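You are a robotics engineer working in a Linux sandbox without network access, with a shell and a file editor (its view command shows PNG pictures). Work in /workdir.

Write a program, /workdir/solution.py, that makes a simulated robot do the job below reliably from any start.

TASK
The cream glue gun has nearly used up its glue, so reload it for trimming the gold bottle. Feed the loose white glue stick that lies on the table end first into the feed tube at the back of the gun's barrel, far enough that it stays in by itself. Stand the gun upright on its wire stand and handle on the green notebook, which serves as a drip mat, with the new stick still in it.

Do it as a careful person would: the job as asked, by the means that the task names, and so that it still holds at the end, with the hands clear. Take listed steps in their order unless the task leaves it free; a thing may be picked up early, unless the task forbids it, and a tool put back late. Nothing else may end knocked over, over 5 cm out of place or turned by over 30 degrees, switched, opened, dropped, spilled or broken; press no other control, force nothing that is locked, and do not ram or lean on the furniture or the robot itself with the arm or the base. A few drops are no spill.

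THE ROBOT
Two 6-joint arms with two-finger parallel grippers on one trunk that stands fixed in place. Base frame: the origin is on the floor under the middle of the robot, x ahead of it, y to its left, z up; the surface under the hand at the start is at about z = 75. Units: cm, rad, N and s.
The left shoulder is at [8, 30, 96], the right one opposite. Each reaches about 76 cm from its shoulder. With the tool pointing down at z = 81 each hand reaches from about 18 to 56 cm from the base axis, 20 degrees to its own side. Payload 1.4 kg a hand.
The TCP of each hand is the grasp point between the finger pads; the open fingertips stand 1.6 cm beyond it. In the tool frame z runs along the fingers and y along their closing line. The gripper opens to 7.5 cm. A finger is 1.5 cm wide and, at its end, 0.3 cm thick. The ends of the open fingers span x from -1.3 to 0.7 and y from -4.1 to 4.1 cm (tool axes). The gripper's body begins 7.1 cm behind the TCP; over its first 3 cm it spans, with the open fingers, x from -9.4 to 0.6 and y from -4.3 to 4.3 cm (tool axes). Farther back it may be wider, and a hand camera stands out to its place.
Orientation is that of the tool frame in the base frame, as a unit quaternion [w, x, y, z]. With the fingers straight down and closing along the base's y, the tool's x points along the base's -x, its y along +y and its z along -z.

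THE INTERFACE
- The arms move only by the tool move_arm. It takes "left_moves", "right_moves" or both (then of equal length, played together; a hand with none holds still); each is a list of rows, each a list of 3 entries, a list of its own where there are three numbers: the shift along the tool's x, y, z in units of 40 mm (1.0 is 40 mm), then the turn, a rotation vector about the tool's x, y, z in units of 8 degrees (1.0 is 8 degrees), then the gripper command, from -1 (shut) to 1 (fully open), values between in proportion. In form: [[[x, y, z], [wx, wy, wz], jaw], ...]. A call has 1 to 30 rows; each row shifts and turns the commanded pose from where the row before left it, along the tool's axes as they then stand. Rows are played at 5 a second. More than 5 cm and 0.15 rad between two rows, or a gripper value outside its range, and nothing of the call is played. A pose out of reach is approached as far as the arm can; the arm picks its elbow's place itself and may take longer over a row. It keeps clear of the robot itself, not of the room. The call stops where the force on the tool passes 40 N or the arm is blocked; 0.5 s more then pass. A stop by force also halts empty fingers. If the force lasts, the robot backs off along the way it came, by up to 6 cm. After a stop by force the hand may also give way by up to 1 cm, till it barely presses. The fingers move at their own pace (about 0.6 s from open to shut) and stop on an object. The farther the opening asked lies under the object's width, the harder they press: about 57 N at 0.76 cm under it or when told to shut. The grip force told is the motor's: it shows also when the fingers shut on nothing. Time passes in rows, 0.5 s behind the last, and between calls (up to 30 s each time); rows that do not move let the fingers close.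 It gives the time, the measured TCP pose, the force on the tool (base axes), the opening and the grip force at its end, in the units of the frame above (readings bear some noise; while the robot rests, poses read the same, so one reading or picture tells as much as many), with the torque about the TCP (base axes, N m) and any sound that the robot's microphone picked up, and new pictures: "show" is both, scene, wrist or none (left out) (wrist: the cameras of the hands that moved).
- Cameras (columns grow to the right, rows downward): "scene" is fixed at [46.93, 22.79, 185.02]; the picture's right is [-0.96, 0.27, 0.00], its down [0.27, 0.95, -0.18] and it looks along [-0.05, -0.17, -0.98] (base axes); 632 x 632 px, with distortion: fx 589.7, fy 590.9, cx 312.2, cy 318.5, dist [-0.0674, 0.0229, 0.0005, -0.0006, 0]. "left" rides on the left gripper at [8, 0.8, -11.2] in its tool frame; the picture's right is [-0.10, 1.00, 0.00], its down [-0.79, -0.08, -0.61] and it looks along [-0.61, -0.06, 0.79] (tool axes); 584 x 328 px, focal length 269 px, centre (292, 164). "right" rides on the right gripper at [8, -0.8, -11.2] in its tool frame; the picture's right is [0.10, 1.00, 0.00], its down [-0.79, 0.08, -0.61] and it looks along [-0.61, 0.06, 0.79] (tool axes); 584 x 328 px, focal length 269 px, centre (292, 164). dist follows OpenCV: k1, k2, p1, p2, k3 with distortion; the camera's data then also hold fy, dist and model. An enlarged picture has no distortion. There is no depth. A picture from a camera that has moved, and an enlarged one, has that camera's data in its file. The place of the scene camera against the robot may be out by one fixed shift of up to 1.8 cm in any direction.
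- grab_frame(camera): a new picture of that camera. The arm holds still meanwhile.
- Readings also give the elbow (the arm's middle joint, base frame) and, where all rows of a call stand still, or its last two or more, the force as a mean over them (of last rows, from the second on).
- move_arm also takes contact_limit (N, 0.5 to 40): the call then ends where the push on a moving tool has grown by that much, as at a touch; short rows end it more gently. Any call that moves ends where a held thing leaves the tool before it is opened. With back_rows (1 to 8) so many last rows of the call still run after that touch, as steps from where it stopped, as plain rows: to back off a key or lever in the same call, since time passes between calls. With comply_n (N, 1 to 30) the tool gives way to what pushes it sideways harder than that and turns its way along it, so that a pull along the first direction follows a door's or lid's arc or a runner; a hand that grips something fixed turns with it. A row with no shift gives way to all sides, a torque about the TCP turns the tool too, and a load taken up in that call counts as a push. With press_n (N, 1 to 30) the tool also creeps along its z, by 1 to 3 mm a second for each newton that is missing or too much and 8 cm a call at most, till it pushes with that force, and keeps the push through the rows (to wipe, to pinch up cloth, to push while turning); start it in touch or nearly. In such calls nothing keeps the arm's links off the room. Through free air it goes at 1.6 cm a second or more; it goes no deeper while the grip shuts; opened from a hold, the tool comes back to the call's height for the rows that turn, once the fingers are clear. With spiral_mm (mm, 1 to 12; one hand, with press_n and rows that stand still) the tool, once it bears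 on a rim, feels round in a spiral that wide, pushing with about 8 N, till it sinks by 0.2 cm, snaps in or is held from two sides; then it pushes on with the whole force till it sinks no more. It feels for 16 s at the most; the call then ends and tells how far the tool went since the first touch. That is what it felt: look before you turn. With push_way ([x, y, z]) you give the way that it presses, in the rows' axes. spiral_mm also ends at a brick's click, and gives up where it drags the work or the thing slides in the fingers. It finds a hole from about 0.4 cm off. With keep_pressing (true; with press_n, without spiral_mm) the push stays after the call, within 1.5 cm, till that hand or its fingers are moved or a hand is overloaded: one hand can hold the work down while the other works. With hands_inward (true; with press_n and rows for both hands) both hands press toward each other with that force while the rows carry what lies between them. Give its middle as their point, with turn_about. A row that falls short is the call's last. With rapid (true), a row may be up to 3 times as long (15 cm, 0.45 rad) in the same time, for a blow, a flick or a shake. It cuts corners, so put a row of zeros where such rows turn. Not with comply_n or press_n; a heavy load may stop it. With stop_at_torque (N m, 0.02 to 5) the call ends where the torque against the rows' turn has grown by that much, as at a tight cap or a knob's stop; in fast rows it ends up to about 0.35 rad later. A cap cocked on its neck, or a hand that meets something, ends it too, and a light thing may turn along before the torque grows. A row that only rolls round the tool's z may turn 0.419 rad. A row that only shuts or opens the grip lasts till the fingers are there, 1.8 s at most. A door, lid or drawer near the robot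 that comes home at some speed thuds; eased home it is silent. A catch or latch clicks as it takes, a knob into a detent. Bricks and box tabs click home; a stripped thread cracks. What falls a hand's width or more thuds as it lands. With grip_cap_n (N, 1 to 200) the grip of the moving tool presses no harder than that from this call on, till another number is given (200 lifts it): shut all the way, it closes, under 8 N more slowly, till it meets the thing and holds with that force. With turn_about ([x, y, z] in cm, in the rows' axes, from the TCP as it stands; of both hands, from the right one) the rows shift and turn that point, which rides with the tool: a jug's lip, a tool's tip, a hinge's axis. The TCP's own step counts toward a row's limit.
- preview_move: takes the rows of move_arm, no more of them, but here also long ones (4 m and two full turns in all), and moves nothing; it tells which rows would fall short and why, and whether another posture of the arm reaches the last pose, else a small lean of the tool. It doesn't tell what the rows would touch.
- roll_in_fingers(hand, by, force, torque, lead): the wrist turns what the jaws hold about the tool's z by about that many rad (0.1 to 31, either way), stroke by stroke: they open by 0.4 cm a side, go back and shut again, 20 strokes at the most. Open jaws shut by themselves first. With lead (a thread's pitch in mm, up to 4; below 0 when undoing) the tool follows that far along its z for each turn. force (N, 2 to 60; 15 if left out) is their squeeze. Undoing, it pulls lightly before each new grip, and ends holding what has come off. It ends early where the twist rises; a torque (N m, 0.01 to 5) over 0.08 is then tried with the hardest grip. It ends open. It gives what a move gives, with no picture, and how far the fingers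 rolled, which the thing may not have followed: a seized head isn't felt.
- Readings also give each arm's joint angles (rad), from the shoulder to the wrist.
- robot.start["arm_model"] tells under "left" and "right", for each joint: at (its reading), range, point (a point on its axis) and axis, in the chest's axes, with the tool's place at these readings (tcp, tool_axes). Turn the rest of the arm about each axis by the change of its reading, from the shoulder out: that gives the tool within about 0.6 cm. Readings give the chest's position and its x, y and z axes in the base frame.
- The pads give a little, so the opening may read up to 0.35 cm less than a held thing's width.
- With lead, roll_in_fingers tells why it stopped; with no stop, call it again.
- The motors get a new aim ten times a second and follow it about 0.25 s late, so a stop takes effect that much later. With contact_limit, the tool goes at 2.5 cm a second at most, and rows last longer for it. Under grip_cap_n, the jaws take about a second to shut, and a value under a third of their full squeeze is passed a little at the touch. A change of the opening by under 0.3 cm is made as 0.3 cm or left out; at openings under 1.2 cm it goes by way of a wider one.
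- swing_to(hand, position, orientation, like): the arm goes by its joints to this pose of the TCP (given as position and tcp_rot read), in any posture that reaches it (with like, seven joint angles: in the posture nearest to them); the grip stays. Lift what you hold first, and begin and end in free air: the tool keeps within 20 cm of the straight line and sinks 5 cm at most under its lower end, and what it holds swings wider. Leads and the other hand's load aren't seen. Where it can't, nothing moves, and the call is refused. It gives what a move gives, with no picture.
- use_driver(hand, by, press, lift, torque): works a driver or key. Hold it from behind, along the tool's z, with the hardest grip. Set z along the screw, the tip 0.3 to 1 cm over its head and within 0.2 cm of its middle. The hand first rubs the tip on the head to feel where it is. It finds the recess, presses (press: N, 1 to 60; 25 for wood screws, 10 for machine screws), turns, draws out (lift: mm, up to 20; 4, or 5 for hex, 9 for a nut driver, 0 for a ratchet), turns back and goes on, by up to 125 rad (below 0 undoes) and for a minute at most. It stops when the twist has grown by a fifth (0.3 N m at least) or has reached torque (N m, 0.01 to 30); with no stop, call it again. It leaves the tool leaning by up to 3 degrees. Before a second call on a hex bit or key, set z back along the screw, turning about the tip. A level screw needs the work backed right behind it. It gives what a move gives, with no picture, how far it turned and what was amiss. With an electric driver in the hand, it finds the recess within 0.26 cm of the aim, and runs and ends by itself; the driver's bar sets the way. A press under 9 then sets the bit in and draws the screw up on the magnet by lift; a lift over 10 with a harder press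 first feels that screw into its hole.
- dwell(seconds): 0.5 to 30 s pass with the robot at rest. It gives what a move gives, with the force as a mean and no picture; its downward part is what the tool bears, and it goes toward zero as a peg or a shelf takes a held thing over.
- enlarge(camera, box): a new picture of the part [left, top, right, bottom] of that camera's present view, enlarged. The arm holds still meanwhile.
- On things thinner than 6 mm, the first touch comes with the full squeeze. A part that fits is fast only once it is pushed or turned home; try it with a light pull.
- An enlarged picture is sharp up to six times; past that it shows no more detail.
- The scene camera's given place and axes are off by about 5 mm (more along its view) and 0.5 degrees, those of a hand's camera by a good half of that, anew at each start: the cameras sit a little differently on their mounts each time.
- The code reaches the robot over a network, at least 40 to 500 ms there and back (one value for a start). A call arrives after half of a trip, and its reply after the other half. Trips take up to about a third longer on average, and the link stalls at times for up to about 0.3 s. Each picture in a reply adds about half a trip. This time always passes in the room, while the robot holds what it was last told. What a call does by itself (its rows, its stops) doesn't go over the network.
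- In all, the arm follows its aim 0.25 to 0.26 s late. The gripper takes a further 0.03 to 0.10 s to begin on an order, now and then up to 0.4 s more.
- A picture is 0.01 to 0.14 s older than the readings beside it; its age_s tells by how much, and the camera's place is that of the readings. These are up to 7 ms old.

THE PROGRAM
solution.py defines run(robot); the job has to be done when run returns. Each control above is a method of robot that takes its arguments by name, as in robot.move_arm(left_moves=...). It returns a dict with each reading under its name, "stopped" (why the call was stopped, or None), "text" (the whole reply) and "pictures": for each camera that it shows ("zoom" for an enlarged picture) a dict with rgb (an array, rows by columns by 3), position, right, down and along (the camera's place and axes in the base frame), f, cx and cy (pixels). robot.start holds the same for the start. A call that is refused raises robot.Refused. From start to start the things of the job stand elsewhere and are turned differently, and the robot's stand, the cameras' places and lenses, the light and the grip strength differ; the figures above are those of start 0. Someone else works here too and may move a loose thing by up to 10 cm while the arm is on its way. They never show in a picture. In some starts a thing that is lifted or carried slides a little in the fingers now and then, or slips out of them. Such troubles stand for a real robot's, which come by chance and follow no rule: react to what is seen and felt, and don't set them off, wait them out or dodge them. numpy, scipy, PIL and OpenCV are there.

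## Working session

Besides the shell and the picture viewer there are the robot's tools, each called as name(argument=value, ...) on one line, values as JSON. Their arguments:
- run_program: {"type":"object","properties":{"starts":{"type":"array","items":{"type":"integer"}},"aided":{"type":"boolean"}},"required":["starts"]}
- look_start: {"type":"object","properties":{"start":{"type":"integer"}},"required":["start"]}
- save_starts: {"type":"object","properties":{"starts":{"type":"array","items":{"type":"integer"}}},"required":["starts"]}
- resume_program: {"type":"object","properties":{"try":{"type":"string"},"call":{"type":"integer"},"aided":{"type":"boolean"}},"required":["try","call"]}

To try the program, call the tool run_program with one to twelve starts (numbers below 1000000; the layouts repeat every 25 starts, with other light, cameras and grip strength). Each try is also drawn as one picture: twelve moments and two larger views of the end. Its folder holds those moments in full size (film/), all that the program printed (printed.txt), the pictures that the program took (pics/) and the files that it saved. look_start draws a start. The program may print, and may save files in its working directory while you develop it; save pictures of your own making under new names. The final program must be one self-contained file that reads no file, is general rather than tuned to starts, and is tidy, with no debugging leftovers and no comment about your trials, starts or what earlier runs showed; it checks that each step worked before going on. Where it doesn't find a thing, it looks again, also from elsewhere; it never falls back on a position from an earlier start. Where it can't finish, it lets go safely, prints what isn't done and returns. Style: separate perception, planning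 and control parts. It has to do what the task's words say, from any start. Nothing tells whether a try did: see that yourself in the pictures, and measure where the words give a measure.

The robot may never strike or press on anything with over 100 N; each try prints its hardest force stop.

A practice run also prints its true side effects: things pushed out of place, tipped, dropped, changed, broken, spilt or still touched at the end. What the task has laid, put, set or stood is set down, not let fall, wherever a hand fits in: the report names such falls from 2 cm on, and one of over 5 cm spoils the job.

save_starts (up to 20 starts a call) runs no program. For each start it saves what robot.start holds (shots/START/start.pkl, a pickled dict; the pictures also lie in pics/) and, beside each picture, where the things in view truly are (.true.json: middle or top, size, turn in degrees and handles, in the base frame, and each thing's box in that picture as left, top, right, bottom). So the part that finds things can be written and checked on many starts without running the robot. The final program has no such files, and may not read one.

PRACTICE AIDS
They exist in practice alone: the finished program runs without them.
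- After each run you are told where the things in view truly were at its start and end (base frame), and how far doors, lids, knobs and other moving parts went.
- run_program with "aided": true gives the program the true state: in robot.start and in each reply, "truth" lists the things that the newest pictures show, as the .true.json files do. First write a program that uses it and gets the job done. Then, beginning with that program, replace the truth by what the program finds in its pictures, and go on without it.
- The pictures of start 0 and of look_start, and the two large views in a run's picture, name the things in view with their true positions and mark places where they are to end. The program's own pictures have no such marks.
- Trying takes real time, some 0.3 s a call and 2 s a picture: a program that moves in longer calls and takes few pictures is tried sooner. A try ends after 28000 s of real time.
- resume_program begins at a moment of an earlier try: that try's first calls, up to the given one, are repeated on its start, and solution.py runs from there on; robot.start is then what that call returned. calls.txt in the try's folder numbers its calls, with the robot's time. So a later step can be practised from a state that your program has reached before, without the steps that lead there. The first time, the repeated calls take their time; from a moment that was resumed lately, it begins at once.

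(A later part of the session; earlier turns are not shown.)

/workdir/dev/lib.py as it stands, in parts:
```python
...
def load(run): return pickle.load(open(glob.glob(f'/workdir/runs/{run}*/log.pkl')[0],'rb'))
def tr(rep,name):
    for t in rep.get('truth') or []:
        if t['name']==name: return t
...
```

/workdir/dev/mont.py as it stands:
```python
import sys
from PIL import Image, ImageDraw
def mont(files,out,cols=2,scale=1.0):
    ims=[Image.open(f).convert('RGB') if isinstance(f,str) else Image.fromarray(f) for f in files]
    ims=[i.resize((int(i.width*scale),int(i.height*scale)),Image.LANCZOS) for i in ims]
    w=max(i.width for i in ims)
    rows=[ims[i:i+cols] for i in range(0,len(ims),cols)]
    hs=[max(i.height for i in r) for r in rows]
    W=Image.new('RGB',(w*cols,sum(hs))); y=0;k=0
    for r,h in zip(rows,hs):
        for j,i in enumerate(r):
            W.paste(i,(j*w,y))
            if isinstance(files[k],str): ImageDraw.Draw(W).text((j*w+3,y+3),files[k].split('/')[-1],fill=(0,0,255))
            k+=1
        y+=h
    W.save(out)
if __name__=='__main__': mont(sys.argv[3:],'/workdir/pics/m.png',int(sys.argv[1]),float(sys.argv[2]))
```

run_program(starts=[1,2,3,4,5,7], aided=true)

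```text
start 1: the program ran to its end; ended at 149 s after 107 calls; force stops 0; side effects: none; picture: runs/012_start1/film.png
truly, at the start (base frame, cm): glue stick middle [45.0, -27.0, 75.5], turned 0.0 degrees; glue gun feed tube top [52.0, -6.2, 84.9], turned 0.0 degrees; glue gun middle [52.0, -7.3, 81.4], turned -90.0 degrees; notebook middle [55.2, 37.8, 75.6], turned -155.0 degrees; heat switch middle [50.3, -9.5, 82.0], slid to 0.0 (shut 0.0, open 0.6); wooden gift tag middle [59.5, -39.0, 75.1], turned -78.0 degrees; glue gun trigger middle [52.0, -8.4, 79.4], slid to -0.0 (shut 0.0, open 1.4); red satin ribbon middle [65.0, -26.6, 75.2], its own corners [[53.4, -25.2, 75.0], [53.7, -28.9, 75.0], [76.4, -27.5, 75.7], [76.4, -24.2, 75.1]], 100% lying open; gold rhinestone strip middle [66.4, -20.9, 75.1], its own corners [[55.1, -21.8, 75.1], [55.3, -23.2, 75.1], [77.9, -20.7, 75.1], [77.7, -19.2, 75.1]], 100% lying open; box lid middle [62.5, -51.0, 80.2], turned -84.0 degrees; gift box middle [62.5, -51.0, 77.6], turned -84.0 degrees; wire stand middle [52.0, -0.8, 76.0], turned to -0.0 degrees (shut 0.0, open 62.0); gold rosette middle [72.5, -31.0, 75.4], turned -80.0 degrees; silver rhinestone strip middle [65.2, 8.0, 75.1], its own corners [[54.6, 11.7, 75.1], [54.2, 10.2, 75.1], [76.1, 5.1, 75.1], [76.5, 6.6, 75.1]], 100% lying open; silver rosette middle [75.0, -35.5, 75.4], turned -60.0 degrees; paint dish middle [72.0, 52.0, 76.7], turned -90.0 degrees
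truly, at the end (base frame, cm): glue gun feed tube top [53.0, -3.8, 84.9], turned -7.0 degrees; glue gun middle [52.9, -4.9, 81.4], turned -97.0 degrees; notebook middle [55.2, 37.8, 75.6], turned -155.0 degrees; loaded glue stick middle [52.5, -7.9, 87.3], slid to -1.78 (shut -2.0, open 8.2); glue gun trigger middle [52.8, -6.1, 79.4], slid to -0.0 (shut 0.0, open 1.4); wire stand middle [53.6, 1.5, 76.0], turned to -0.0 degrees (shut 0.0, open 62.0); silver rhinestone strip middle [65.2, 8.0, 75.1], its own corners [[54.6, 11.7, 75.1], [54.2, 10.2, 75.1], [76.1, 5.1, 75.1], [76.5, 6.6, 75.1]], 100% lying open; gold rhinestone strip middle [65.6, -20.7, 75.1], its own corners [[54.4, -22.0, 75.1], [54.6, -23.5, 75.1], [77.1, -20.0, 75.1], [76.8, -18.6, 75.1]], 100% lying open; red satin ribbon middle [64.0, -25.8, 75.2], its own corners [[52.3, -24.3, 75.0], [52.5, -27.9, 75.0], [75.6, -26.8, 75.5], [75.6, -23.5, 75.1]], 100% lying open; box lid middle [62.5, -51.0, 80.2], turned -84.0 degrees; wooden gift tag middle [59.5, -39.0, 75.1], turned -78.0 degrees; gift box middle [62.5, -51.0, 77.6], turned -84.0 degrees; gold rosette middle [72.5, -31.0, 75.4], turned -80.0 degrees; gold bottle middle [79.8, 17.8, 78.2], turned -90.0 degrees; glue stick cup middle [61.5, -63.5, 78.0], turned -90.0 degrees
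truly, parts that move: heat switch slides from 0 (shut) to 6 (open) mm: 0 at the start, 0 to 0 on the way, 0 at the end; glue gun trigger slides from 0 (shut) to 14 (open) mm: -0 at the start, -0 to -0 on the way, -0 at the end; wire stand turns from 0 (shut) to 62 (open) degrees: -0 at the start, -0 to 0.7 on the way, -0 at the end; loaded glue stick slides from -20 (shut) to 82 (open) mm: -17.8 at the start, -17.8 to -17.8 on the way, -17.8 at the end
the fingers came down beside the glue stick's middle
the glue gun is not in the fingers
the glue gun is not in the fingers
the glue gun is not in the fingers
the glue gun is not in the fingers

start 2: the program ran to its end; ended at 138 s after 110 calls; force stops 0; side effects: glue gun is still touched; picture: runs/012_start2/film.png
truly, at the start (base frame, cm): glue stick middle [45.0, -27.0, 75.5], turned 0.0 degrees; glue gun feed tube top [52.0, -6.2, 84.9], turned 0.0 degrees; glue gun middle [52.0, -7.3, 81.4], turned -90.0 degrees; notebook middle [45.8, 27.0, 75.6], turned 114.0 degrees; heat switch middle [50.3, -9.5, 82.0], slid to 0.0 (shut 0.0, open 0.6); wooden gift tag middle [59.5, -39.0, 75.1], turned -78.0 degrees; glue gun trigger middle [52.0, -8.4, 79.4], slid to -0.0 (shut 0.0, open 1.4); red satin ribbon middle [65.0, -26.6, 75.2], its own corners [[53.4, -25.2, 75.0], [53.7, -28.9, 75.0], [76.4, -27.5, 75.7], [76.4, -24.2, 75.1]], 100% lying open; gold rhinestone strip middle [66.4, -20.9, 75.1], its own corners [[55.1, -21.8, 75.1], [55.3, -23.2, 75.1], [77.9, -20.7, 75.1], [77.7, -19.2, 75.1]], 100% lying open; box lid middle [62.5, -51.0, 80.2], turned -84.0 degrees; gift box middle [62.5, -51.0, 77.6], turned -84.0 degrees; wire stand middle [52.0, -0.8, 76.0], turned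 to -0.0 degrees (shut 0.0, open 62.0); gold rosette middle [72.5, -31.0, 75.4], turned -80.0 degrees; silver rhinestone strip middle [65.2, 8.0, 75.1], its own corners [[54.6, 11.7, 75.1], [54.2, 10.2, 75.1], [76.1, 5.1, 75.1], [76.5, 6.6, 75.1]], 100% lying open; silver rosette middle [75.0, -35.5, 75.4], turned -60.0 degrees; paint dish middle [72.0, 52.0, 76.7], turned -90.0 degrees
truly, at the end (base frame, cm): glue stick middle [52.7, -10.8, 87.6], turned -10.0 degrees; glue gun feed tube top [52.7, -6.4, 84.9], turned 0.0 degrees; glue gun middle [52.5, -7.4, 81.5], turned -90.0 degrees; notebook middle [45.8, 27.0, 75.6], turned 114.0 degrees; glue gun trigger middle [52.4, -8.6, 79.5], slid to -0.0 (shut 0.0, open 1.4); wire stand middle [52.3, -0.9, 76.1], turned to 0.2 degrees (shut 0.0, open 62.0); silver rhinestone strip middle [65.2, 8.0, 75.1], its own corners [[54.6, 11.7, 75.1], [54.2, 10.2, 75.1], [76.1, 5.1, 75.1], [76.5, 6.6, 75.1]], 100% lying open; gold rhinestone strip middle [66.4, -20.9, 75.1], its own corners [[55.1, -21.8, 75.1], [55.3, -23.3, 75.1], [77.9, -20.7, 75.1], [77.7, -19.2, 75.1]], 100% lying open; red satin ribbon middle [65.1, -26.6, 75.2], its own corners [[53.4, -25.2, 75.0], [53.7, -29.0, 75.0], [76.5, -27.5, 75.7], [76.5, -24.3, 75.1]], 100% lying open; gold rosette middle [72.5, -31.0, 75.4], turned -80.0 degrees; gold bottle middle [79.8, 17.8, 78.2], turned -90.0 degrees; wooden gift tag middle [59.5, -39.0, 75.1], turned -78.0 degrees; silver rosette middle [75.0, -35.5, 75.4], turned -60.0 degrees; box lid middle [62.5, -51.0, 80.2], turned -84.0 degrees; gift box middle [62.5, -51.0, 77.6], turned -84.0 degrees; glue stick cup middle [61.5, -63.5, 78.0], turned -90.0 degrees
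truly, parts that move: heat switch slides from 0 (shut) to 6 (open) mm: 0 at the start, 0 to 0 on the way, 0 at the end; glue gun trigger slides from 0 (shut) to 14 (open) mm: -0 at the start, -0 to -0 on the way, -0 at the end; wire stand turns from 0 (shut) to 62 (open) degrees: -0 at the start, -0 to 1 on the way, 0.2 at the end
the glue stick is not where it was
the stick is not far enough in the tube
the glue stick is not where it was
the glue stick is not where it was

start 3: the program ran to its end; ended at 146 s after 99 calls; force stops 0; side effects: none; picture: runs/012_start3/film.png
truly, at the start (base frame, cm): glue stick middle [45.0, -27.0, 75.5], turned 0.0 degrees; glue gun feed tube top [52.0, -6.2, 84.9], turned 0.0 degrees; glue gun middle [52.0, -7.3, 81.4], turned -90.0 degrees; notebook middle [47.3, 25.0, 75.6], turned -122.0 degrees; heat switch middle [50.3, -9.5, 82.0], slid to 0.0 (shut 0.0, open 0.6); wooden gift tag middle [59.5, -39.0, 75.1], turned -78.0 degrees; glue gun trigger middle [52.0, -8.4, 79.4], slid to -0.0 (shut 0.0, open 1.4); red satin ribbon middle [65.0, -26.6, 75.2], its own corners [[53.4, -25.2, 75.0], [53.7, -28.9, 75.0], [76.4, -27.5, 75.7], [76.4, -24.2, 75.1]], 100% lying open; gold rhinestone strip middle [66.4, -20.9, 75.1], its own corners [[55.1, -21.8, 75.1], [55.3, -23.2, 75.1], [77.9, -20.7, 75.1], [77.7, -19.2, 75.1]], 100% lying open; box lid middle [62.5, -51.0, 80.2], turned -84.0 degrees; gift box middle [62.5, -51.0, 77.6], turned -84.0 degrees; wire stand middle [52.0, -0.8, 76.0], turned to -0.0 degrees (shut 0.0, open 62.0); gold rosette middle [72.5, -31.0, 75.4], turned -80.0 degrees; silver rhinestone strip middle [65.2, 8.0, 75.1], its own corners [[54.6, 11.7, 75.1], [54.2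, 10.2, 75.1], [76.1, 5.1, 75.1], [76.5, 6.6, 75.1]], 100% lying open; silver rosette middle [75.0, -35.5, 75.4], turned -60.0 degrees; paint dish middle [72.0, 52.0, 76.7], turned -90.0 degrees
truly, at the end (base frame, cm): glue stick middle [51.6, -9.2, 87.5], turned 39.0 degrees; glue gun feed tube top [51.8, -4.8, 84.9], turned -1.0 degrees; glue gun middle [51.8, -5.9, 81.4], turned -91.0 degrees; notebook middle [47.3, 25.0, 75.6], turned -122.0 degrees; glue gun trigger middle [51.8, -7.1, 79.4], slid to -0.0 (shut 0.0, open 1.4); wire stand middle [51.9, 0.6, 76.0], turned to -0.0 degrees (shut 0.0, open 62.0); silver rhinestone strip middle [65.2, 8.0, 75.1], its own corners [[54.6, 11.7, 75.1], [54.2, 10.2, 75.1], [76.1, 5.1, 75.1], [76.5, 6.6, 75.1]], 100% lying open; gold rhinestone strip middle [66.3, -20.9, 75.1], its own corners [[55.1, -21.8, 75.1], [55.3, -23.3, 75.1], [77.7, -20.6, 75.1], [77.5, -19.1, 75.1]], 100% lying open; red satin ribbon middle [64.6, -26.1, 75.2], its own corners [[52.9, -24.3, 75.0], [53.2, -28.0, 75.0], [76.1, -27.4, 75.5], [76.2, -24.1, 75.1]], 100% lying open; box lid middle [62.5, -51.0, 80.2], turned -84.0 degrees; wooden gift tag middle [59.5, -39.0, 75.1], turned -78.0 degrees; gift box middle [62.5, -51.0, 77.6], turned -84.0 degrees; gold rosette middle [72.5, -31.0, 75.4], turned -80.0 degrees; gold bottle middle [79.8, 17.8, 78.2], turned -90.0 degrees; glue stick cup middle [61.5, -63.5, 78.0], turned -90.0 degrees
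truly, parts that move: heat switch slides from 0 (shut) to 6 (open) mm: 0 at the start, 0 to 0 on the way, 0 at the end; glue gun trigger slides from 0 (shut) to 14 (open) mm: -0 at the start, -0 to -0 on the way, -0 at the end; wire stand turns from 0 (shut) to 62 (open) degrees: -0 at the start, -0 to 0.3 on the way, -0 at the end
the glue gun is not in the fingers
the glue gun is not in the fingers
the glue gun is not in the fingers
the glue gun is not in the fingers

start 4: the program ran to its end; ended at 134 s after 107 calls; force stops 0; side effects: none; picture: runs/012_start4/film.png
truly, at the start (base frame, cm): glue stick middle [55.0, -27.0, 75.5], turned 0.0 degrees; glue gun feed tube top [62.0, -6.2, 84.9], turned 0.0 degrees; glue gun middle [62.0, -7.3, 81.4], turned -90.0 degrees; notebook middle [65.1, 27.7, 75.6], turned -46.0 degrees; heat switch middle [60.3, -9.5, 82.0], slid to 0.0 (shut 0.0, open 0.6); glue gun trigger middle [62.0, -8.4, 79.4], slid to -0.0 (shut 0.0, open 1.4); wooden gift tag middle [69.5, -39.0, 75.1], turned -78.0 degrees; red satin ribbon middle [75.0, -26.6, 75.2], its own corners [[63.4, -25.2, 75.0], [63.7, -28.9, 75.0], [86.4, -27.5, 75.7], [86.4, -24.2, 75.1]], 100% lying open; wire stand middle [62.0, -0.8, 76.0], turned to -0.0 degrees (shut 0.0, open 62.0); box lid middle [72.5, -51.0, 80.2], turned -84.0 degrees; gold rhinestone strip middle [76.4, -20.9, 75.1], its own corners [[65.1, -21.8, 75.1], [65.3, -23.2, 75.1], [87.9, -20.7, 75.1], [87.7, -19.2, 75.1]], 100% lying open; gift box middle [72.5, -51.0, 77.6], turned -84.0 degrees; silver rhinestone strip middle [75.2, 8.0, 75.1], its own corners [[64.6, 11.7, 75.1], [64.2, 10.2, 75.1], [86.1, 5.1, 75.1], [86.5, 6.6, 75.1]], 100% lying open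; gold rosette middle [82.5, -31.0, 75.4], turned -80.0 degrees
truly, at the end (base frame, cm): glue stick middle [69.6, 28.8, 88.7], turned 152.0 degrees; glue gun feed tube top [65.5, 27.6, 86.2], turned 106.0 degrees; glue gun middle [66.5, 27.9, 82.7], turned 16.0 degrees; notebook middle [65.1, 27.7, 75.6], turned -46.0 degrees
truly, parts that move: heat switch slides from 0 (shut) to 6 (open) mm: 0 at the start, 0 to 0 on the way, 0 at the end; glue gun trigger slides from 0 (shut) to 14 (open) mm: -0 at the start, -0 to -0 on the way, -0 at the end; wire stand turns from 0 (shut) to 62 (open) degrees: -0 at the start, -0 to 0.3 on the way, -0 at the end; dial turns from 0 (shut) to 355 (open) degrees: 0 at the start, 0 to 0 on the way, 0 at the end

start 5: the program ran to its end; ended at 143 s after 114 calls; force stops 0; side effects: none; picture: runs/012_start5/film.png
truly, at the start (base frame, cm): glue stick middle [45.0, -27.0, 75.5], turned 0.0 degrees; glue gun feed tube top [52.0, -6.2, 84.9], turned 0.0 degrees; glue gun middle [52.0, -7.3, 81.4], turned -90.0 degrees; notebook middle [42.1, 24.2, 75.6], turned 100.0 degrees; heat switch middle [50.3, -9.5, 82.0], slid to 0.0 (shut 0.0, open 0.6); wooden gift tag middle [59.5, -39.0, 75.1], turned -78.0 degrees; glue gun trigger middle [52.0, -8.4, 79.4], slid to -0.0 (shut 0.0, open 1.4); red satin ribbon middle [65.0, -26.6, 75.2], its own corners [[53.4, -25.2, 75.0], [53.7, -28.9, 75.0], [76.4, -27.5, 75.7], [76.4, -24.2, 75.1]], 100% lying open; gold rhinestone strip middle [66.4, -20.9, 75.1], its own corners [[55.1, -21.8, 75.1], [55.3, -23.2, 75.1], [77.9, -20.7, 75.1], [77.7, -19.2, 75.1]], 100% lying open; box lid middle [62.5, -51.0, 80.2], turned -84.0 degrees; gift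 box middle [62.5, -51.0, 77.6], turned -84.0 degrees; wire stand middle [52.0, -0.8, 76.0], turned to -0.0 degrees (shut 0.0, open 62.0); gold rosette middle [72.5, -31.0, 75.4], turned -80.0 degrees; silver rhinestone strip middle [65.2, 8.0, 75.1], its own corners [[54.6, 11.7, 75.1], [54.2, 10.2, 75.1], [76.1, 5.1, 75.1], [76.5, 6.6, 75.1]], 100% lying open; silver rosette middle [75.0, -35.5, 75.4], turned -60.0 degrees; paint dish middle [72.0, 52.0, 76.7], turned -90.0 degrees
truly, at the end (base frame, cm): glue stick middle [45.4, 27.0, 88.7], turned -107.0 degrees; glue gun feed tube top [42.2, 24.4, 86.2], turned 128.0 degrees; glue gun middle [43.0, 25.1, 82.7], turned 38.0 degrees; notebook middle [42.1, 24.2, 75.6], turned 100.0 degrees; heat switch middle [45.8, 25.2, 83.3], slid to 0.0 (shut 0.0, open 0.6); glue gun trigger middle [43.9, 25.8, 80.7], slid to -0.0 (shut 0.0, open 1.4); wire stand middle [37.9, 21.1, 77.3], turned to 0.5 degrees (shut 0.0, open 62.0); box lid middle [62.5, -51.0, 80.2], turned -84.0 degrees; wooden gift tag middle [59.5, -39.0, 75.1], turned -78.0 degrees; gift box middle [62.5, -51.0, 77.6], turned -84.0 degrees; glue stick cup middle [61.5, -63.5, 78.0], turned -90.0 degrees
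truly, parts that move: heat switch slides from 0 (shut) to 6 (open) mm: 0 at the start, 0 to 0 on the way, 0 at the end; glue gun trigger slides from 0 (shut) to 14 (open) mm: -0 at the start, -0 to -0 on the way, -0 at the end; wire stand turns from 0 (shut) to 62 (open) degrees: -0 at the start, -0 to 0.9 on the way, 0.5 at the end

start 7: the program ran to its end; ended at 144 s after 114 calls; force stops 0; side effects: none; picture: runs/012_start7/film.png
truly, at the start (base frame, cm): glue stick middle [50.0, -27.0, 75.5], turned 0.0 degrees; glue gun feed tube top [57.0, -6.2, 84.9], turned 0.0 degrees; glue gun middle [57.0, -7.3, 81.4], turned -90.0 degrees; notebook middle [47.5, 31.4, 75.6], turned -48.0 degrees; glue gun trigger middle [57.0, -8.4, 79.4], slid to -0.0 (shut 0.0, open 1.4); wooden gift tag middle [64.5, -39.0, 75.1], turned -78.0 degrees; red satin ribbon middle [70.0, -26.6, 75.2], its own corners [[58.4, -25.2, 75.0], [58.7, -28.9, 75.0], [81.4, -27.5, 75.7], [81.4, -24.2, 75.1]], 100% lying open; gold rhinestone strip middle [71.4, -20.9, 75.1], its own corners [[60.1, -21.8, 75.1], [60.3, -23.2, 75.1], [82.9, -20.7, 75.1], [82.7, -19.2, 75.1]], 100% lying open; box lid middle [67.5, -51.0, 80.2], turned -84.0 degrees; wire stand middle [57.0, -0.8, 76.0], turned to -0.0 degrees (shut 0.0, open 62.0); gift box middle [67.5, -51.0, 77.6], turned -84.0 degrees; silver rhinestone strip middle [70.2, 8.0, 75.1], its own corners [[59.6, 11.7, 75.1], [59.2, 10.2, 75.1], [81.1, 5.1, 75.1], [81.5, 6.6, 75.1]], 100% lying open; gold rosette middle [77.5, -31.0, 75.4], turned -80.0 degrees; silver rosette middle [80.0, -35.5, 75.4], turned -60.0 degrees; glue stick cup middle [66.5, -63.5, 78.0], turned -90.0 degrees
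truly, at the end (base frame, cm): glue gun feed tube top [48.2, 30.8, 86.2], turned 104.0 degrees; glue gun middle [49.2, 31.1, 82.7], turned 14.0 degrees; notebook middle [47.5, 31.4, 75.6], turned -48.0 degrees; loaded glue stick middle [52.1, 31.8, 88.6], slid to -1.78 (shut -2.0, open 8.2); heat switch middle [51.8, 30.0, 83.3], slid to 0.0 (shut 0.0, open 0.6); glue gun trigger middle [50.3, 31.4, 80.7], slid to -0.0 (shut 0.0, open 1.4); wire stand middle [42.9, 29.5, 77.3], turned to -0.0 degrees (shut 0.0, open 62.0); box lid middle [67.5, -51.0, 80.2], turned -84.0 degrees; wooden gift tag middle [64.5, -39.0, 75.1], turned -78.0 degrees
truly, parts that move: glue gun trigger slides from 0 (shut) to 14 (open) mm: -0 at the start, -0 to -0 on the way, -0 at the end; wire stand turns from 0 (shut) to 62 (open) degrees: -0 at the start, -0 to 1 on the way, -0 at the end; heat switch slides from 0 (shut) to 6 (open) mm: 0 at the start, 0 to 0 on the way, 0 at the end; loaded glue stick slides from -20 (shut) to 82 (open) mm: -17.8 at the start, -17.8 to -17.8 on the way, -17.8 at the end
```

```bash
cd /workdir/dev && cat > t30.py <<'E'
from lib import *
for run in ['009_start6','009_start8','011_start0','011_start6','012_start1','012_start2','012_start3','012_start4','012_start5','012_start7']:
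    L=load(run); print(run); last=None
    for i,(n,r) in enumerate(L):
        names=[t['name'] for t in r.get('truth') or [] if 'stick' in t['name'] and 'cup' not in t['name']]
        tb=[t for t in r.get('truth') or [] if 'feed tube' in t['name']]
        if names and tb and r.get('pictures'):
            s=tr(r,names[0]); d=np.linalg.norm(np.array(s['centre'])-np.array(tb[0].get('top') or tb[0].get('centre')))
            if d<8.5 and (last is None or names!=last[0] or abs(d-last[1])>0.12): print('  ',i,names,round(9-d,2)); last=(names,d)
L=load('012_start7')
for t in L[-1][1]['truth']: 
    if 'glue' in t['name']: print(t)
E
python3 t30.py; grep -h "push\|TEXT\|STOP" ../runs/012_start7/log.txt ../runs/012_start1/log.txt
```

```text
009_start6
   50 ['glue stick'] 0.68
   53 ['glue stick'] 1.48
   56 ['glue stick'] 2.8
   59 ['glue stick'] 3.98
009_start8
   61 ['glue stick'] 0.61
   64 ['glue stick'] 0.75
   67 ['glue stick'] 1.2
   70 ['glue stick'] 2.14
   73 ['glue stick'] 3.61
   79 ['glue stick'] 3.75
011_start0
   234 ['glue stick'] 4.11
011_start6
   78 ['glue stick'] 4.13
   99 ['glue stick'] 4.0
012_start1
   91 ['glue stick'] 4.28
012_start2
   88 ['glue stick'] 3.84
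012_start3
   83 ['glue stick'] 3.97
012_start4
   75 ['glue stick'] 4.01
012_start5
   81 ['glue stick'] 4.19
012_start7
   82 ['glue stick'] 4.25
{'name': 'glue stick', 'centre': [1494.2, -788.9, -9997.5], 'size': [1.1, 1.1, 10.0], 'yaw': -154.0, 'tilt': 59, 'foot_top_z': [-10000.5, -9994.4]}
{'name': 'glue gun feed tube', 'top': [48.2, 30.8, 86.2], 'size': [1.3, 1.3], 'yaw': 104.0}
{'name': 'glue gun', 'centre': [49.2, 31.1, 82.7], 'size': [24.0, 3.6, 12.8], 'yaw': 14.0, 'tilt': 0, 'foot_top_z': [76.3, 89.1], 'handles': [[55.1, 32.6, 80.5]]}
{'name': 'loaded glue stick', 'centre': [52.1, 31.8, 88.6], 'moves': 'slides', 'axis': [-0.83, -0.21, -0.52], 'now': -1.78, 'shut_open': [-2.0, 8.2]}
{'name': 'glue gun trigger', 'centre': [50.3, 31.4, 80.7], 'handles': [[48.8, 31.0, 79.9]], 'moves': 'slides', 'axis': [0.83, 0.21, 0.52], 'now': -0.0, 'shut_open': [0.0, 1.4]}
[56] push 4.0 0.06 0.2 0.99
[58] push 6.0 0.22 0.28 0.99
[60] push 8.0 0.45 0.43 0.99
[62] push 10.0 0.68 0.58 0.99
[64] push 12.0 1.04 0.86 0.99
[66] push 14.0 1.77 1.51 0.99
[68] push 14.0 2.55 2.29 0.99
[70] push 14.0 3.3 3.04 0.99
[72] push 14.0 4.13 3.87 0.99
[74] push 14.0 4.43 4.17 0.99
[69] push 4.0 0.04 0.18 0.99
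[71] push 6.0 0.26 0.32 0.99
[73] push 8.0 0.71 0.69 0.99
[75] push 10.0 1.47 1.37 0.99
[77] push 10.0 2.24 2.14 0.99
[79] push 10.0 2.98 2.88 0.99
[81] push 10.0 3.77 3.67 0.99
[83] push 10.0 4.17 4.07 0.99
[98] STOPPED stopped in row 5 (left hand): the held thing left the tool; the commanded pose is now the measured one
```

```bash
cd /workdir; for s in 1 2 3; do echo == $s; grep -v "rod\|gauge" runs/012_start$s/log.txt | cut -c1-140; done
```

```text
== 1
[5] gun_at 0.5 0.92
[10] gun_ahead 0.56 [-1.12  1.28  0.71] [-0.47 -1.23 -0.99]
[13] gun_ahead 0.62 [-1.26  1.06  0.43] [ 1.3  -0.78 -2.06]
[17] held_gun 0.76 [52.85 -9.3  81.43] 0.26 0.87 [ 0.17 -0.86] ([52.0, -7.3, 81.4], 0.0, 0)
[20] held_gun 0.78 [52.73 -9.27 81.45] 1.9 0.81 [-0.09 -0.81] ([51.9, -7.2, 81.4], 2.0, 0)
[22] stick_at scene 0.96 [ 45.9  -29.38  75.55] 0.46
[22] grasp 0.46 0.0 [0.88 0.   0.47]
[26] stick_at right 0.99 [ 45.63 -27.66  75.01] -3.47
[28] stick_at right 0.78 [ 44.09 -25.23  75.16] -3.09
[32] stick_at right 0.99 [ 44.61 -22.38  74.92] -2.32
[32] down 0.01 -2.87 0.51
[35] TROUBLE the fingers came down beside the glue stick's middle
[37] stick_at scene 0.95 [ 44.68 -24.24  75.55] 1.36
[37] grasp 1.36 0.0 [0.88 0.   0.47]
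[41] stick_at right 0.99 [ 44.5  -22.34  75.05] -2.37
[44] stick_at right 0.99 [ 44.45 -22.29  75.17] -2.38
[47] stick_at right 0.99 [ 44.45 -22.22  75.04] -2.32
[47] down -0.07 -0.06 0.46
[50] held_gun 0.74 [52.75 -9.31 81.49] 1.94 0.78 [-0.12 -0.77] ([51.9, -7.3, 81.4], 2.0, 0)
[56] tip [-3.25 -2.97 -0.61] [4.08 0.38 4.24] [0.87 0.   0.49]
[60] tip [-0.08 -1.46 -0.01] 0.17
[63] tip [ 0.17 -0.79  0.06] 0.38
[64] dab [-0.01  0.08 -0.07]
[67] entered? [-0.01  0.31  0.01]
[69] push 4.0 0.04 0.18 0.99
[71] push 6.0 0.26 0.32 0.99
[73] push 8.0 0.71 0.69 0.99
[75] push 10.0 1.47 1.37 0.99
[77] push 10.0 2.24 2.14 0.99
[79] push 10.0 2.98 2.88 0.99
[81] push 10.0 3.77 3.67 0.99
[83] push 10.0 4.17 4.07 0.99
[91] held_gun 0.65 [52.71 -9.35 81.5 ] 1.28 0.88 [ 0.18 -0.86] ([51.9, -7.3, 81.4], 1.0, 0)
[92] stick_depth 0.62 4.09
[97] book_at 0.61 [55.15 36.43 76.3 ] 25.63 0.9936291
[97] stand [57.72 34.54 76.3 ] 53.63 2.26 0.76
[98] STOPPED stopped in row 5 (left hand): the held thing left the tool; the commanded pose is now the measured one
[98] TROUBLE the glue gun is not in the fingers
[100] book_at 0.61 [55.15 36.43 76.3 ] 25.64 0.9937741
[100] stand [57.73 34.53 76.3 ] 53.64 2.26 0.76
[101] TROUBLE the glue gun is not in the fingers
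[103] book_at 0.61 [55.15 36.43 76.3 ] 25.64 0.99394876
[103] stand [57.73 34.53 76.3 ] 53.64 2.26 0.76
[104] TROUBLE the glue gun is not in the fingers
[106] book_at 0.61 [55.15 36.43 76.3 ] 25.63 0.99400514
[106] stand [57.72 34.54 76.3 ] 53.63 2.26 0.76
[107] TROUBLE the glue gun is not in the fingers
== 2
[5] gun_at 0.52 0.98
[10] gun_ahead 0.57 [ 0.31 -1.22 -0.18] [ 1.35 -3.94 -1.02]
[13] gun_ahead 0.64 [ 0.2  -1.59  0.41] [ 0.45 -4.31 -0.15]
[16] held_gun 0.69 [52.11 -7.18 81.39] 0.04 0.71 [0.69 0.19] ([52.0, -7.3, 81.4], 0.0, 0)
[19] held_gun 0.68 [52.54 -7.24 81.41] 0.14 2.33 [-2.29  0.43] ([52.4, -7.3, 81.5], 0.0, 3)
[21] stick_at scene 0.93 [ 45.26 -27.01  75.55] 0.59
[21] grasp 0.59 0.0 [0.88 0.   0.47]
[26] stick_at right 0.3 [ 43.47 -30.12  75.75] -2.12
[29] TROUBLE the glue stick is not where it was
[31] stick_at scene 1.0 [ 46.66 -17.69  75.55] 0.58
[31] grasp 0.58 -6.0 [0.88 0.   0.47]
[35] stick_at right 0.99 [ 46.64 -17.19  75.5 ] 1.15
[38] stick_at right 0.99 [ 46.6  -17.24  75.49] 1.14
[42] stick_at right 0.99 [ 46.59 -17.26  75.42] 1.15
[42] down 0.44 0.08 0.55
[45] held_gun 0.65 [52.54 -7.26 81.5 ] 0.21 2.26 [-2.22  0.38] ([52.4, -7.4, 81.5], 0.0, 3)
[51] tip [-3.6  -2.11  1.89] [4.   0.13 4.02] [0.89 0.   0.47]
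[55] tip [ 0.05 -1.57  0.14] 0.08
[58] tip [ 0.09 -0.71  0.15] 0.18
[59] dab [ 0.02  0.07 -0.05]
[62] entered? [-0.02  0.22  0.  ]
[64] push 4.0 0.09 0.23 0.99
[66] push 6.0 0.26 0.32 0.99
[68] push 8.0 0.54 0.52 0.99
[70] push 10.0 1.04 0.94 0.99
[72] push 12.0 2.04 1.86 0.99
[74] push 12.0 2.82 2.64 0.99
[76] push 12.0 3.67 3.49 0.99
[78] push 12.0 3.89 3.71 0.99
[80] push 14.0 3.99 3.73 0.99
[88] held_gun 0.66 [52.57 -7.27 81.47] -0.06 2.15 [-2.11  0.4 ] ([52.5, -7.4, 81.5], 0.0, 3)
[89] stick_depth 0.69 2.4
[92] TROUBLE the stick is not far enough in the tube
[94] stick_at scene 0.5 [ 57.92 -15.01  75.55] 11.04
[94] grasp 11.04 -12.0 [0.88 0.   0.47]
[98] stick_at right 0.3 [ 57.28 -17.6   75.64] 8.32
[101] TROUBLE the glue stick is not where it was
[103] stick_at scene 0.5 [ 57.94 -15.02  75.55] 11.06
[103] grasp 11.06 -12.0 [0.88 0.   0.47]
[107] stick_at right 0.3 [ 57.39 -18.11  75.59] 8.34
[110] TROUBLE the glue stick is not where it was
== 3
[5] gun_at 0.54 0.98
[10] gun_ahead 0.53 [ 0.33 -0.17 -0.49] [1.54 1.89 1.04]
[13] gun_ahead 0.63 [ 0.04 -0.81 -0.55] [3.67 0.97 0.21]
[17] held_gun 0.75 [51.65 -7.93 81.4 ] -0.32 0.27 [ 0.26 -0.06] ([52.0, -7.3, 81.4], 0.0, 0)
[20] held_gun 0.73 [51.76 -7.94 81.41] -0.95 0.41 [ 0.4  -0.05] ([52.1, -7.3, 81.4], 0.0, 0)
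[22] stick_at scene 0.77 [ 44.56 -27.69  75.55] -0.24
[22] grasp -0.24 0.0 [0.88 0.   0.47]
[26] stick_at right 0.99 [ 45.34 -26.99  75.17] -0.9
[28] stick_at right 0.99 [ 45.36 -26.79  75.17] -0.6
[31] stick_at right 0.99 [ 45.37 -26.75  75.08] -0.6
[31] down 0.09 -0.07 0.57
[34] held_gun 0.73 [51.74 -7.93 81.42] -0.83 0.28 [ 0.27 -0.05] ([52.1, -7.3, 81.4], 0.0, 0)
[40] tip [-4.07 -2.44  0.7 ] [4.07 0.3  4.25] [ 0.87 -0.    0.49]
[44] tip [-0.28 -1.4  -0.28] 0.71
[47] tip [ 0.25 -0.83  0.28] 0.51
[50] tip [ 0.12 -0.75  0.14] 0.39
[51] dab [-0.1   0.01 -0.32]
[52] dab [-0.13  0.02 -0.09]
[53] dab [-0.04  0.04 -0.16]
[54] dab [-0.08  0.14 -0.  ]
[57] entered? [-0.    0.25  0.01]
[59] push 4.0 0.09 0.23 0.99
[61] push 6.0 0.35 0.41 0.99
[63] push 8.0 0.62 0.6 0.99
[65] push 10.0 1.24 1.14 0.99
[67] push 10.0 1.72 1.62 0.99
[69] push 12.0 2.71 2.53 0.99
[71] push 12.0 3.59 3.41 0.99
[73] push 12.0 4.03 3.85 0.99
[75] push 14.0 4.34 4.08 0.99
[83] held_gun 0.63 [51.87 -7.71 81.41] -1.09 0.32 [ 0.31 -0.07] ([52.2, -7.1, 81.4], 0.0, 0)
[84] stick_depth 0.71 3.96
[89] book_at 0.38 [46.96 24.16 76.3 ] 57.33 0.99147725
[89] stand [48.53 21.37 76.3 ] 29.33 2.26 0.76
[90] STOPPED stopped in row 5 (left hand): the held thing left the tool; the commanded pose is now the measured one
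[90] TROUBLE the glue gun is not in the fingers
[92] book_at 0.4 [46.97 24.17 76.3 ] 57.38 0.99068797
[92] stand [48.54 21.38 76.3 ] 29.38 2.26 0.76
[93] TROUBLE the glue gun is not in the fingers
[95] book_at 0.39 [46.97 24.16 76.3 ] 57.38 0.9894806
[95] stand [48.54 21.37 76.3 ] 29.38 2.26 0.76
[96] TROUBLE the glue gun is not in the fingers
[98] book_at 0.37 [46.97 24.17 76.3 ] 57.38 0.9879234
[98] stand [48.54 21.38 76.3 ] 29.38 2.26 0.76
[99] TROUBLE the glue gun is not in the fingers
```

```bash
cd /workdir/dev && cat > t30.py <<'E'
from lib import *
for run in ['012_start1','012_start7','012_start5','012_start3']:
    L=load(run); print(run); last=None
    for i,(n,r) in enumerate(L):
        tb=tr(r,'glue gun feed tube')
        if i>60 and r.get('pictures') and tb:
            out=[]
            for nm in ('glue stick','loaded glue stick'):
                s=tr(r,nm)
                if s: out.append((nm,round(9-np.linalg.norm(np.array(s['centre'])-np.array(tb['top'])),2)))
            print('  ',i,n,r.get('time_s'),out)
E
python3 t30.py; sed -n 80,102p ../runs/012_start1/calls.txt | cut -c1-150
```

```text
012_start1
   62 enlarge:scene None [('glue stick', np.float64(-0.75))]
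   63 enlarge:right None [('glue stick', np.float64(-0.75))]
   66 enlarge:scene None [('glue stick', np.float64(0.34))]
   67 enlarge:right None [('glue stick', np.float64(0.34))]
   91 enlarge:scene None [('glue stick', np.float64(4.28))]
   92 enlarge:scene None [('glue stick', np.float64(4.28))]
   96 grab_frame:scene None [('glue stick', np.float64(4.28))]
   97 enlarge:scene None [('glue stick', np.float64(4.28))]
   99 grab_frame:scene None [('glue stick', np.float64(-10205.06))]
   100 enlarge:scene None [('glue stick', np.float64(-10205.06))]
   102 grab_frame:scene None [('glue stick', np.float64(-10205.06)), ('loaded glue stick', np.float64(4.22))]
   103 enlarge:scene None [('glue stick', np.float64(-10205.06)), ('loaded glue stick', np.float64(4.22))]
   105 grab_frame:scene None [('glue stick', np.float64(-10205.06)), ('loaded glue stick', np.float64(4.22))]
   106 enlarge:scene None [('glue stick', np.float64(-10205.06)), ('loaded glue stick', np.float64(4.22))]
012_start7
   82 enlarge:scene None [('glue stick', np.float64(4.25))]
   83 enlarge:scene None [('glue stick', np.float64(4.25))]
   87 grab_frame:scene None [('glue stick', np.float64(4.25))]
   88 enlarge:scene None [('glue stick', np.float64(4.25))]
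   93 enlarge:scene None [('glue stick', np.float64(4.13))]
   95 enlarge:scene None [('glue stick', np.float64(4.18))]
   96 enlarge:scene None [('glue stick', np.float64(4.18))]
   104 enlarge:scene None [('glue stick', np.float64(4.18))]
   105 enlarge:scene None [('glue stick', np.float64(4.18))]
   112 enlarge:scene None [('glue stick', np.float64(-10210.78)), ('loaded glue stick', np.float64(4.31))]
   113 grab_frame:scene None [('glue stick', np.float64(-10210.78)), ('loaded glue stick', np.float64(4.31))]
   114 enlarge:scene None [('glue stick', np.float64(-10210.78)), ('loaded glue stick', np.float64(4.31))]
012_start5
   81 enlarge:scene None [('glue stick', np.float64(4.19))]
   82 enlarge:scene None [('glue stick', np.float64(4.19))]
   86 grab_frame:scene None [('glue stick', np.float64(4.19))]
   87 enlarge:scene None [('glue stick', np.float64(4.19))]
   92 enlarge:scene None [('glue stick', np.float64(4.07))]
   96 enlarge:scene None [('glue stick', np.float64(4.16))]
   97 enlarge:scene None [('glue stick', np.float64(4.16))]
   104 enlarge:scene None [('glue stick', np.float64(4.11))]
   105 enlarge:scene None [('glue stick', np.float64(4.11))]
   112 enlarge:scene None [('glue stick', np.float64(4.18))]
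   113 grab_frame:scene None [('glue stick', np.float64(4.18))]
   114 enlarge:scene None [('glue stick', np.float64(4.18))]
012_start3
   83 enlarge:scene None [('glue stick', np.float64(3.97))]
   84 enlarge:scene None [('glue stick', np.float64(3.97))]
   88 grab_frame:scene None [('glue stick', np.float64(3.97))]
   89 enlarge:scene None [('glue stick', np.float64(3.97))]
   91 grab_frame:scene None [('glue stick', np.float64(3.89))]
   92 enlarge:scene None [('glue stick', np.float64(3.89))]
   94 grab_frame:scene None [('glue stick', np.float64(3.89))]
   95 enlarge:scene None [('glue stick', np.float64(3.89))]
   97 grab_frame:scene None [('glue stick', np.float64(3.89))]
   98 enlarge:scene None [('glue stick', np.float64(3.89))]
80 111.1 s move_arm
81 112.8 s move_arm
82 114.0 s move_arm
83 115.7 s move_arm
84 118.0 s move_arm
85 119.9 s move_arm
86 122.7 s move_arm
87 124.6 s move_arm
88 126.3 s move_arm
89 128.1 s move_arm
90 129.8 s move_arm
91 130.2 s enlarge
92 130.8 s enlarge
93 132.5 s move_arm
94 133.6 s move_arm
95 137.0 s move_arm
96 137.4 s grab_frame
97 138.0 s enlarge
98 140.8 s move_arm
99 141.2 s grab_frame
100 141.8 s enlarge
101 143.6 s move_arm
102 143.9 s grab_frame
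```

View /workdir/runs/012_start1/film.png

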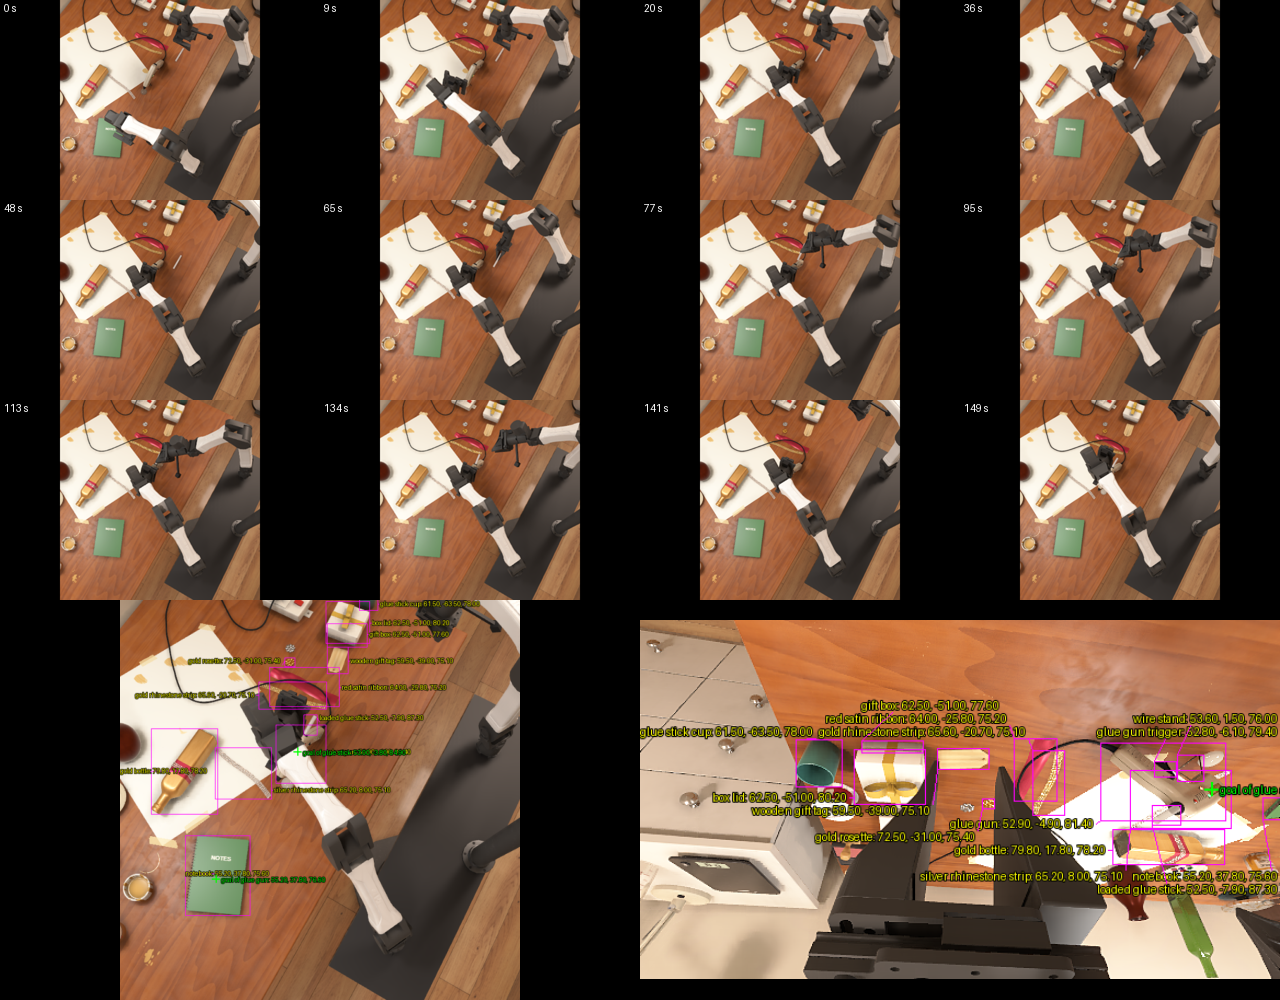

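```bash
cd /workdir/dev && cat > t31.py <<'E'
from lib import *
import re,collections
c=collections.Counter()
for run in ['011_start0','011_start6','012_start1','012_start2','012_start3','012_start4','012_start5','012_start7']:
    L=load(run)
    for i,(n,r) in enumerate(L):
        for l in r.get('text','').split('\n'):
            k=re.sub(r'-?\d+\.?\d*','#',l)[:110]
            c[k]+=1
for k,v in c.most_common(): print(v,k)
print(set(k for n,r in L for k in r))
L=load('012_start1')
print(L[98][1]['text'][:900])
for i in (97,98,99): print(tr(L[i][1],'glue gun'),tr(L[i][1],'glue stick'))
E
python3 t31.py; cat ../start0/pics/000_scene.true.json 2>/dev/null | head -30; ls ../start0/pics
```

```text
693 time_s: #
693 left_position: [#, #, #]
693 left_tcp_rot: [#, #, #, #]
693 left_wrist_force: [#, #, #]
693 left_wrist_torque: [#, #, #]
693 left_finger_gap: #
693 left_grip_force: #
693 left_joint angles: [#, #, #, #, #, #, #]
693 left_elbow: [#, #, #]
693 right_position: [#, #, #]
693 right_tcp_rot: [#, #, #, #]
693 right_wrist_force: [#, #, #]
693 right_wrist_torque: [#, #, #]
693 right_finger_gap: #
693 right_grip_force: #
693 right_joint angles: [#, #, #, #, #, #, #]
693 right_elbow: [#, #, #]
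693 chest position: [#, #, #]
693 chest axes: [[#, #, #], [#, #, #], [#, #, #]]
407 right joints allow a turn about the tool's z of: [#, #]
280 # times; it has an f, cx and cy of its own
278 left joints allow a turn about the tool's z of: [#, #]
91 left_mean force: [#, #, #]
91 right_mean force: [#, #, #]
61 taken
2 stopped in row # (left hand): the held thing left the tool; the commanded pose is now the measured one
{'1.93 times; it has an f, cx and cy of its own', '2.11 times; it has an f, cx and cy of its own', 'left_finger_gap', 'right_mean force', 'stopped', "right joints allow a turn about the tool's z of", 'right_finger_gap', 'right_elbow', 'chest position', 'time_s', 'left_grip_force', 'right_joint angles', 'pictures', 'arm_model', '4.31 times; it has an f, cx and cy of its own', '1.38 times; it has an f, cx and cy of its own', '3.63 times; it has an f, cx and cy of its own', '_aim', 'left_tcp_rot', 'left_joint angles', '3.53 times; it has an f, cx and cy of its own', '5.91 times; it has an f, cx and cy of its own', 'right_position', '3.83 times; it has an f, cx and cy of its own', 'right_wrist_force', '1.21 times; it has an f, cx and cy of its own', '5.90 times; it has an f, cx and cy of its own', 'left_wrist_force', '1.70 times; it has an f, cx and cy of its own', 'left_mean force', 'left_elbow', 'right_tcp_rot', "left joints allow a turn about the tool's z of", '1.12 times; it has an f, cx and cy of its own', '3.65 times; it has an f, cx and cy of its own', '2.03 times; it has an f, cx and cy of its own', 'taken', '3.87 times; it has an f, cx and cy of its own', 'right_grip_force', 'text', '6.00 times; it has an f, cx and cy of its own', '2.25 times; it has an f, cx and cy of its own', '2.12 times; it has an f, cx and cy of its own', 'left_wrist_torque', 'truth',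 '3.90 times; it has an f, cx and cy of its own', 'left_position', '3.85 times; it has an f, cx and cy of its own', 'chest axes', 'right_wrist_torque'}
time_s: 140.8
left_position: [51.62, -5.65, 91.74]
left_tcp_rot: [0.372, 0.592, 0.612, -0.371]
left_wrist_force: [0.7, 0.1, 1.1]
left_wrist_torque: [0.0, 0.02, -0.02]
left_finger_gap: 0.0
left_grip_force: 43.4
left_joint angles: [0.464, 0.817, 0.0, 1.215, 0.363, 0.654, -0.693]
left_elbow: [24.99, 20.5, 114.11]
right_position: [31.68, -43.76, 104.37]
right_tcp_rot: [0.156, 0.0, 0.988, 0.003]
right_wrist_force: [1.4, 0.5, -0.3]
right_wrist_torque: [0.02, 0.01, 0.0]
right_finger_gap: 2.97
right_grip_force: 0.1
right_joint angles: [-0.51, -0.003, 0.0, 1.564, 1.307, 1.414, -0.49]
right_elbow: [7.7, -30.9, 122.4]
left joints allow a turn about the tool's z of: [1.396, -2.793]
chest position: [0.01, 0.01, 96.0]
chest axes: [[1.0, 0.0, 0.0], [0.0, 1.0, 0.0], [0.0, 0.0, 1.0]]
stopped in row 5 (left hand): the held thing left the tool; the commanded pose is now the measured one
{'name': 'glue gun', 'centre': [51.9, -7.4, 81.4], 'size': [24.0, 3.6, 12.8], 'yaw': -89.0, 'tilt': 0, 'foot_top_z': [75.0, 87.8], 'handles': [[52.0, -13.5, 79.2]]} {'name': 'glue stick', 'centre': [52.0, -10.3, 87.4], 'size': [1.1, 1.1, 10.0], 'yaw': 58.0, 'tilt': 58, 'foot_top_z': [84.2, 90.7]}
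{'name': 'glue gun', 'centre': [52.9, -4.9, 81.4], 'size': [24.0, 3.6, 12.8], 'yaw': -97.0, 'tilt': 0, 'foot_top_z': [75.0, 87.8], 'handles': [[52.2, -11.0, 79.2]]} {'name': 'glue stick', 'centre': [52.5, -7.9, 87.4], 'size': [1.1, 1.1, 10.0], 'yaw': 50.0, 'tilt': 58, 'foot_top_z': [84.2, 90.6]}
{'name': 'glue gun', 'centre': [52.9, -4.9, 81.4], 'size': [24.0, 3.6, 12.8], 'yaw': -97.0, 'tilt': 0, 'foot_top_z': [75.0, 87.8], 'handles': [[52.2, -11.0, 79.2]]} {'name': 'glue stick', 'centre': [1484.6, -794.2, -9997.4], 'size': [1.1, 1.1, 10.0], 'yaw': 50.0, 'tilt': 58, 'foot_top_z': [-10000.6, -9994.1]}
000_left.json
000_left.png
000_right.json
000_right.png
000_scene.json
000_scene.png
```

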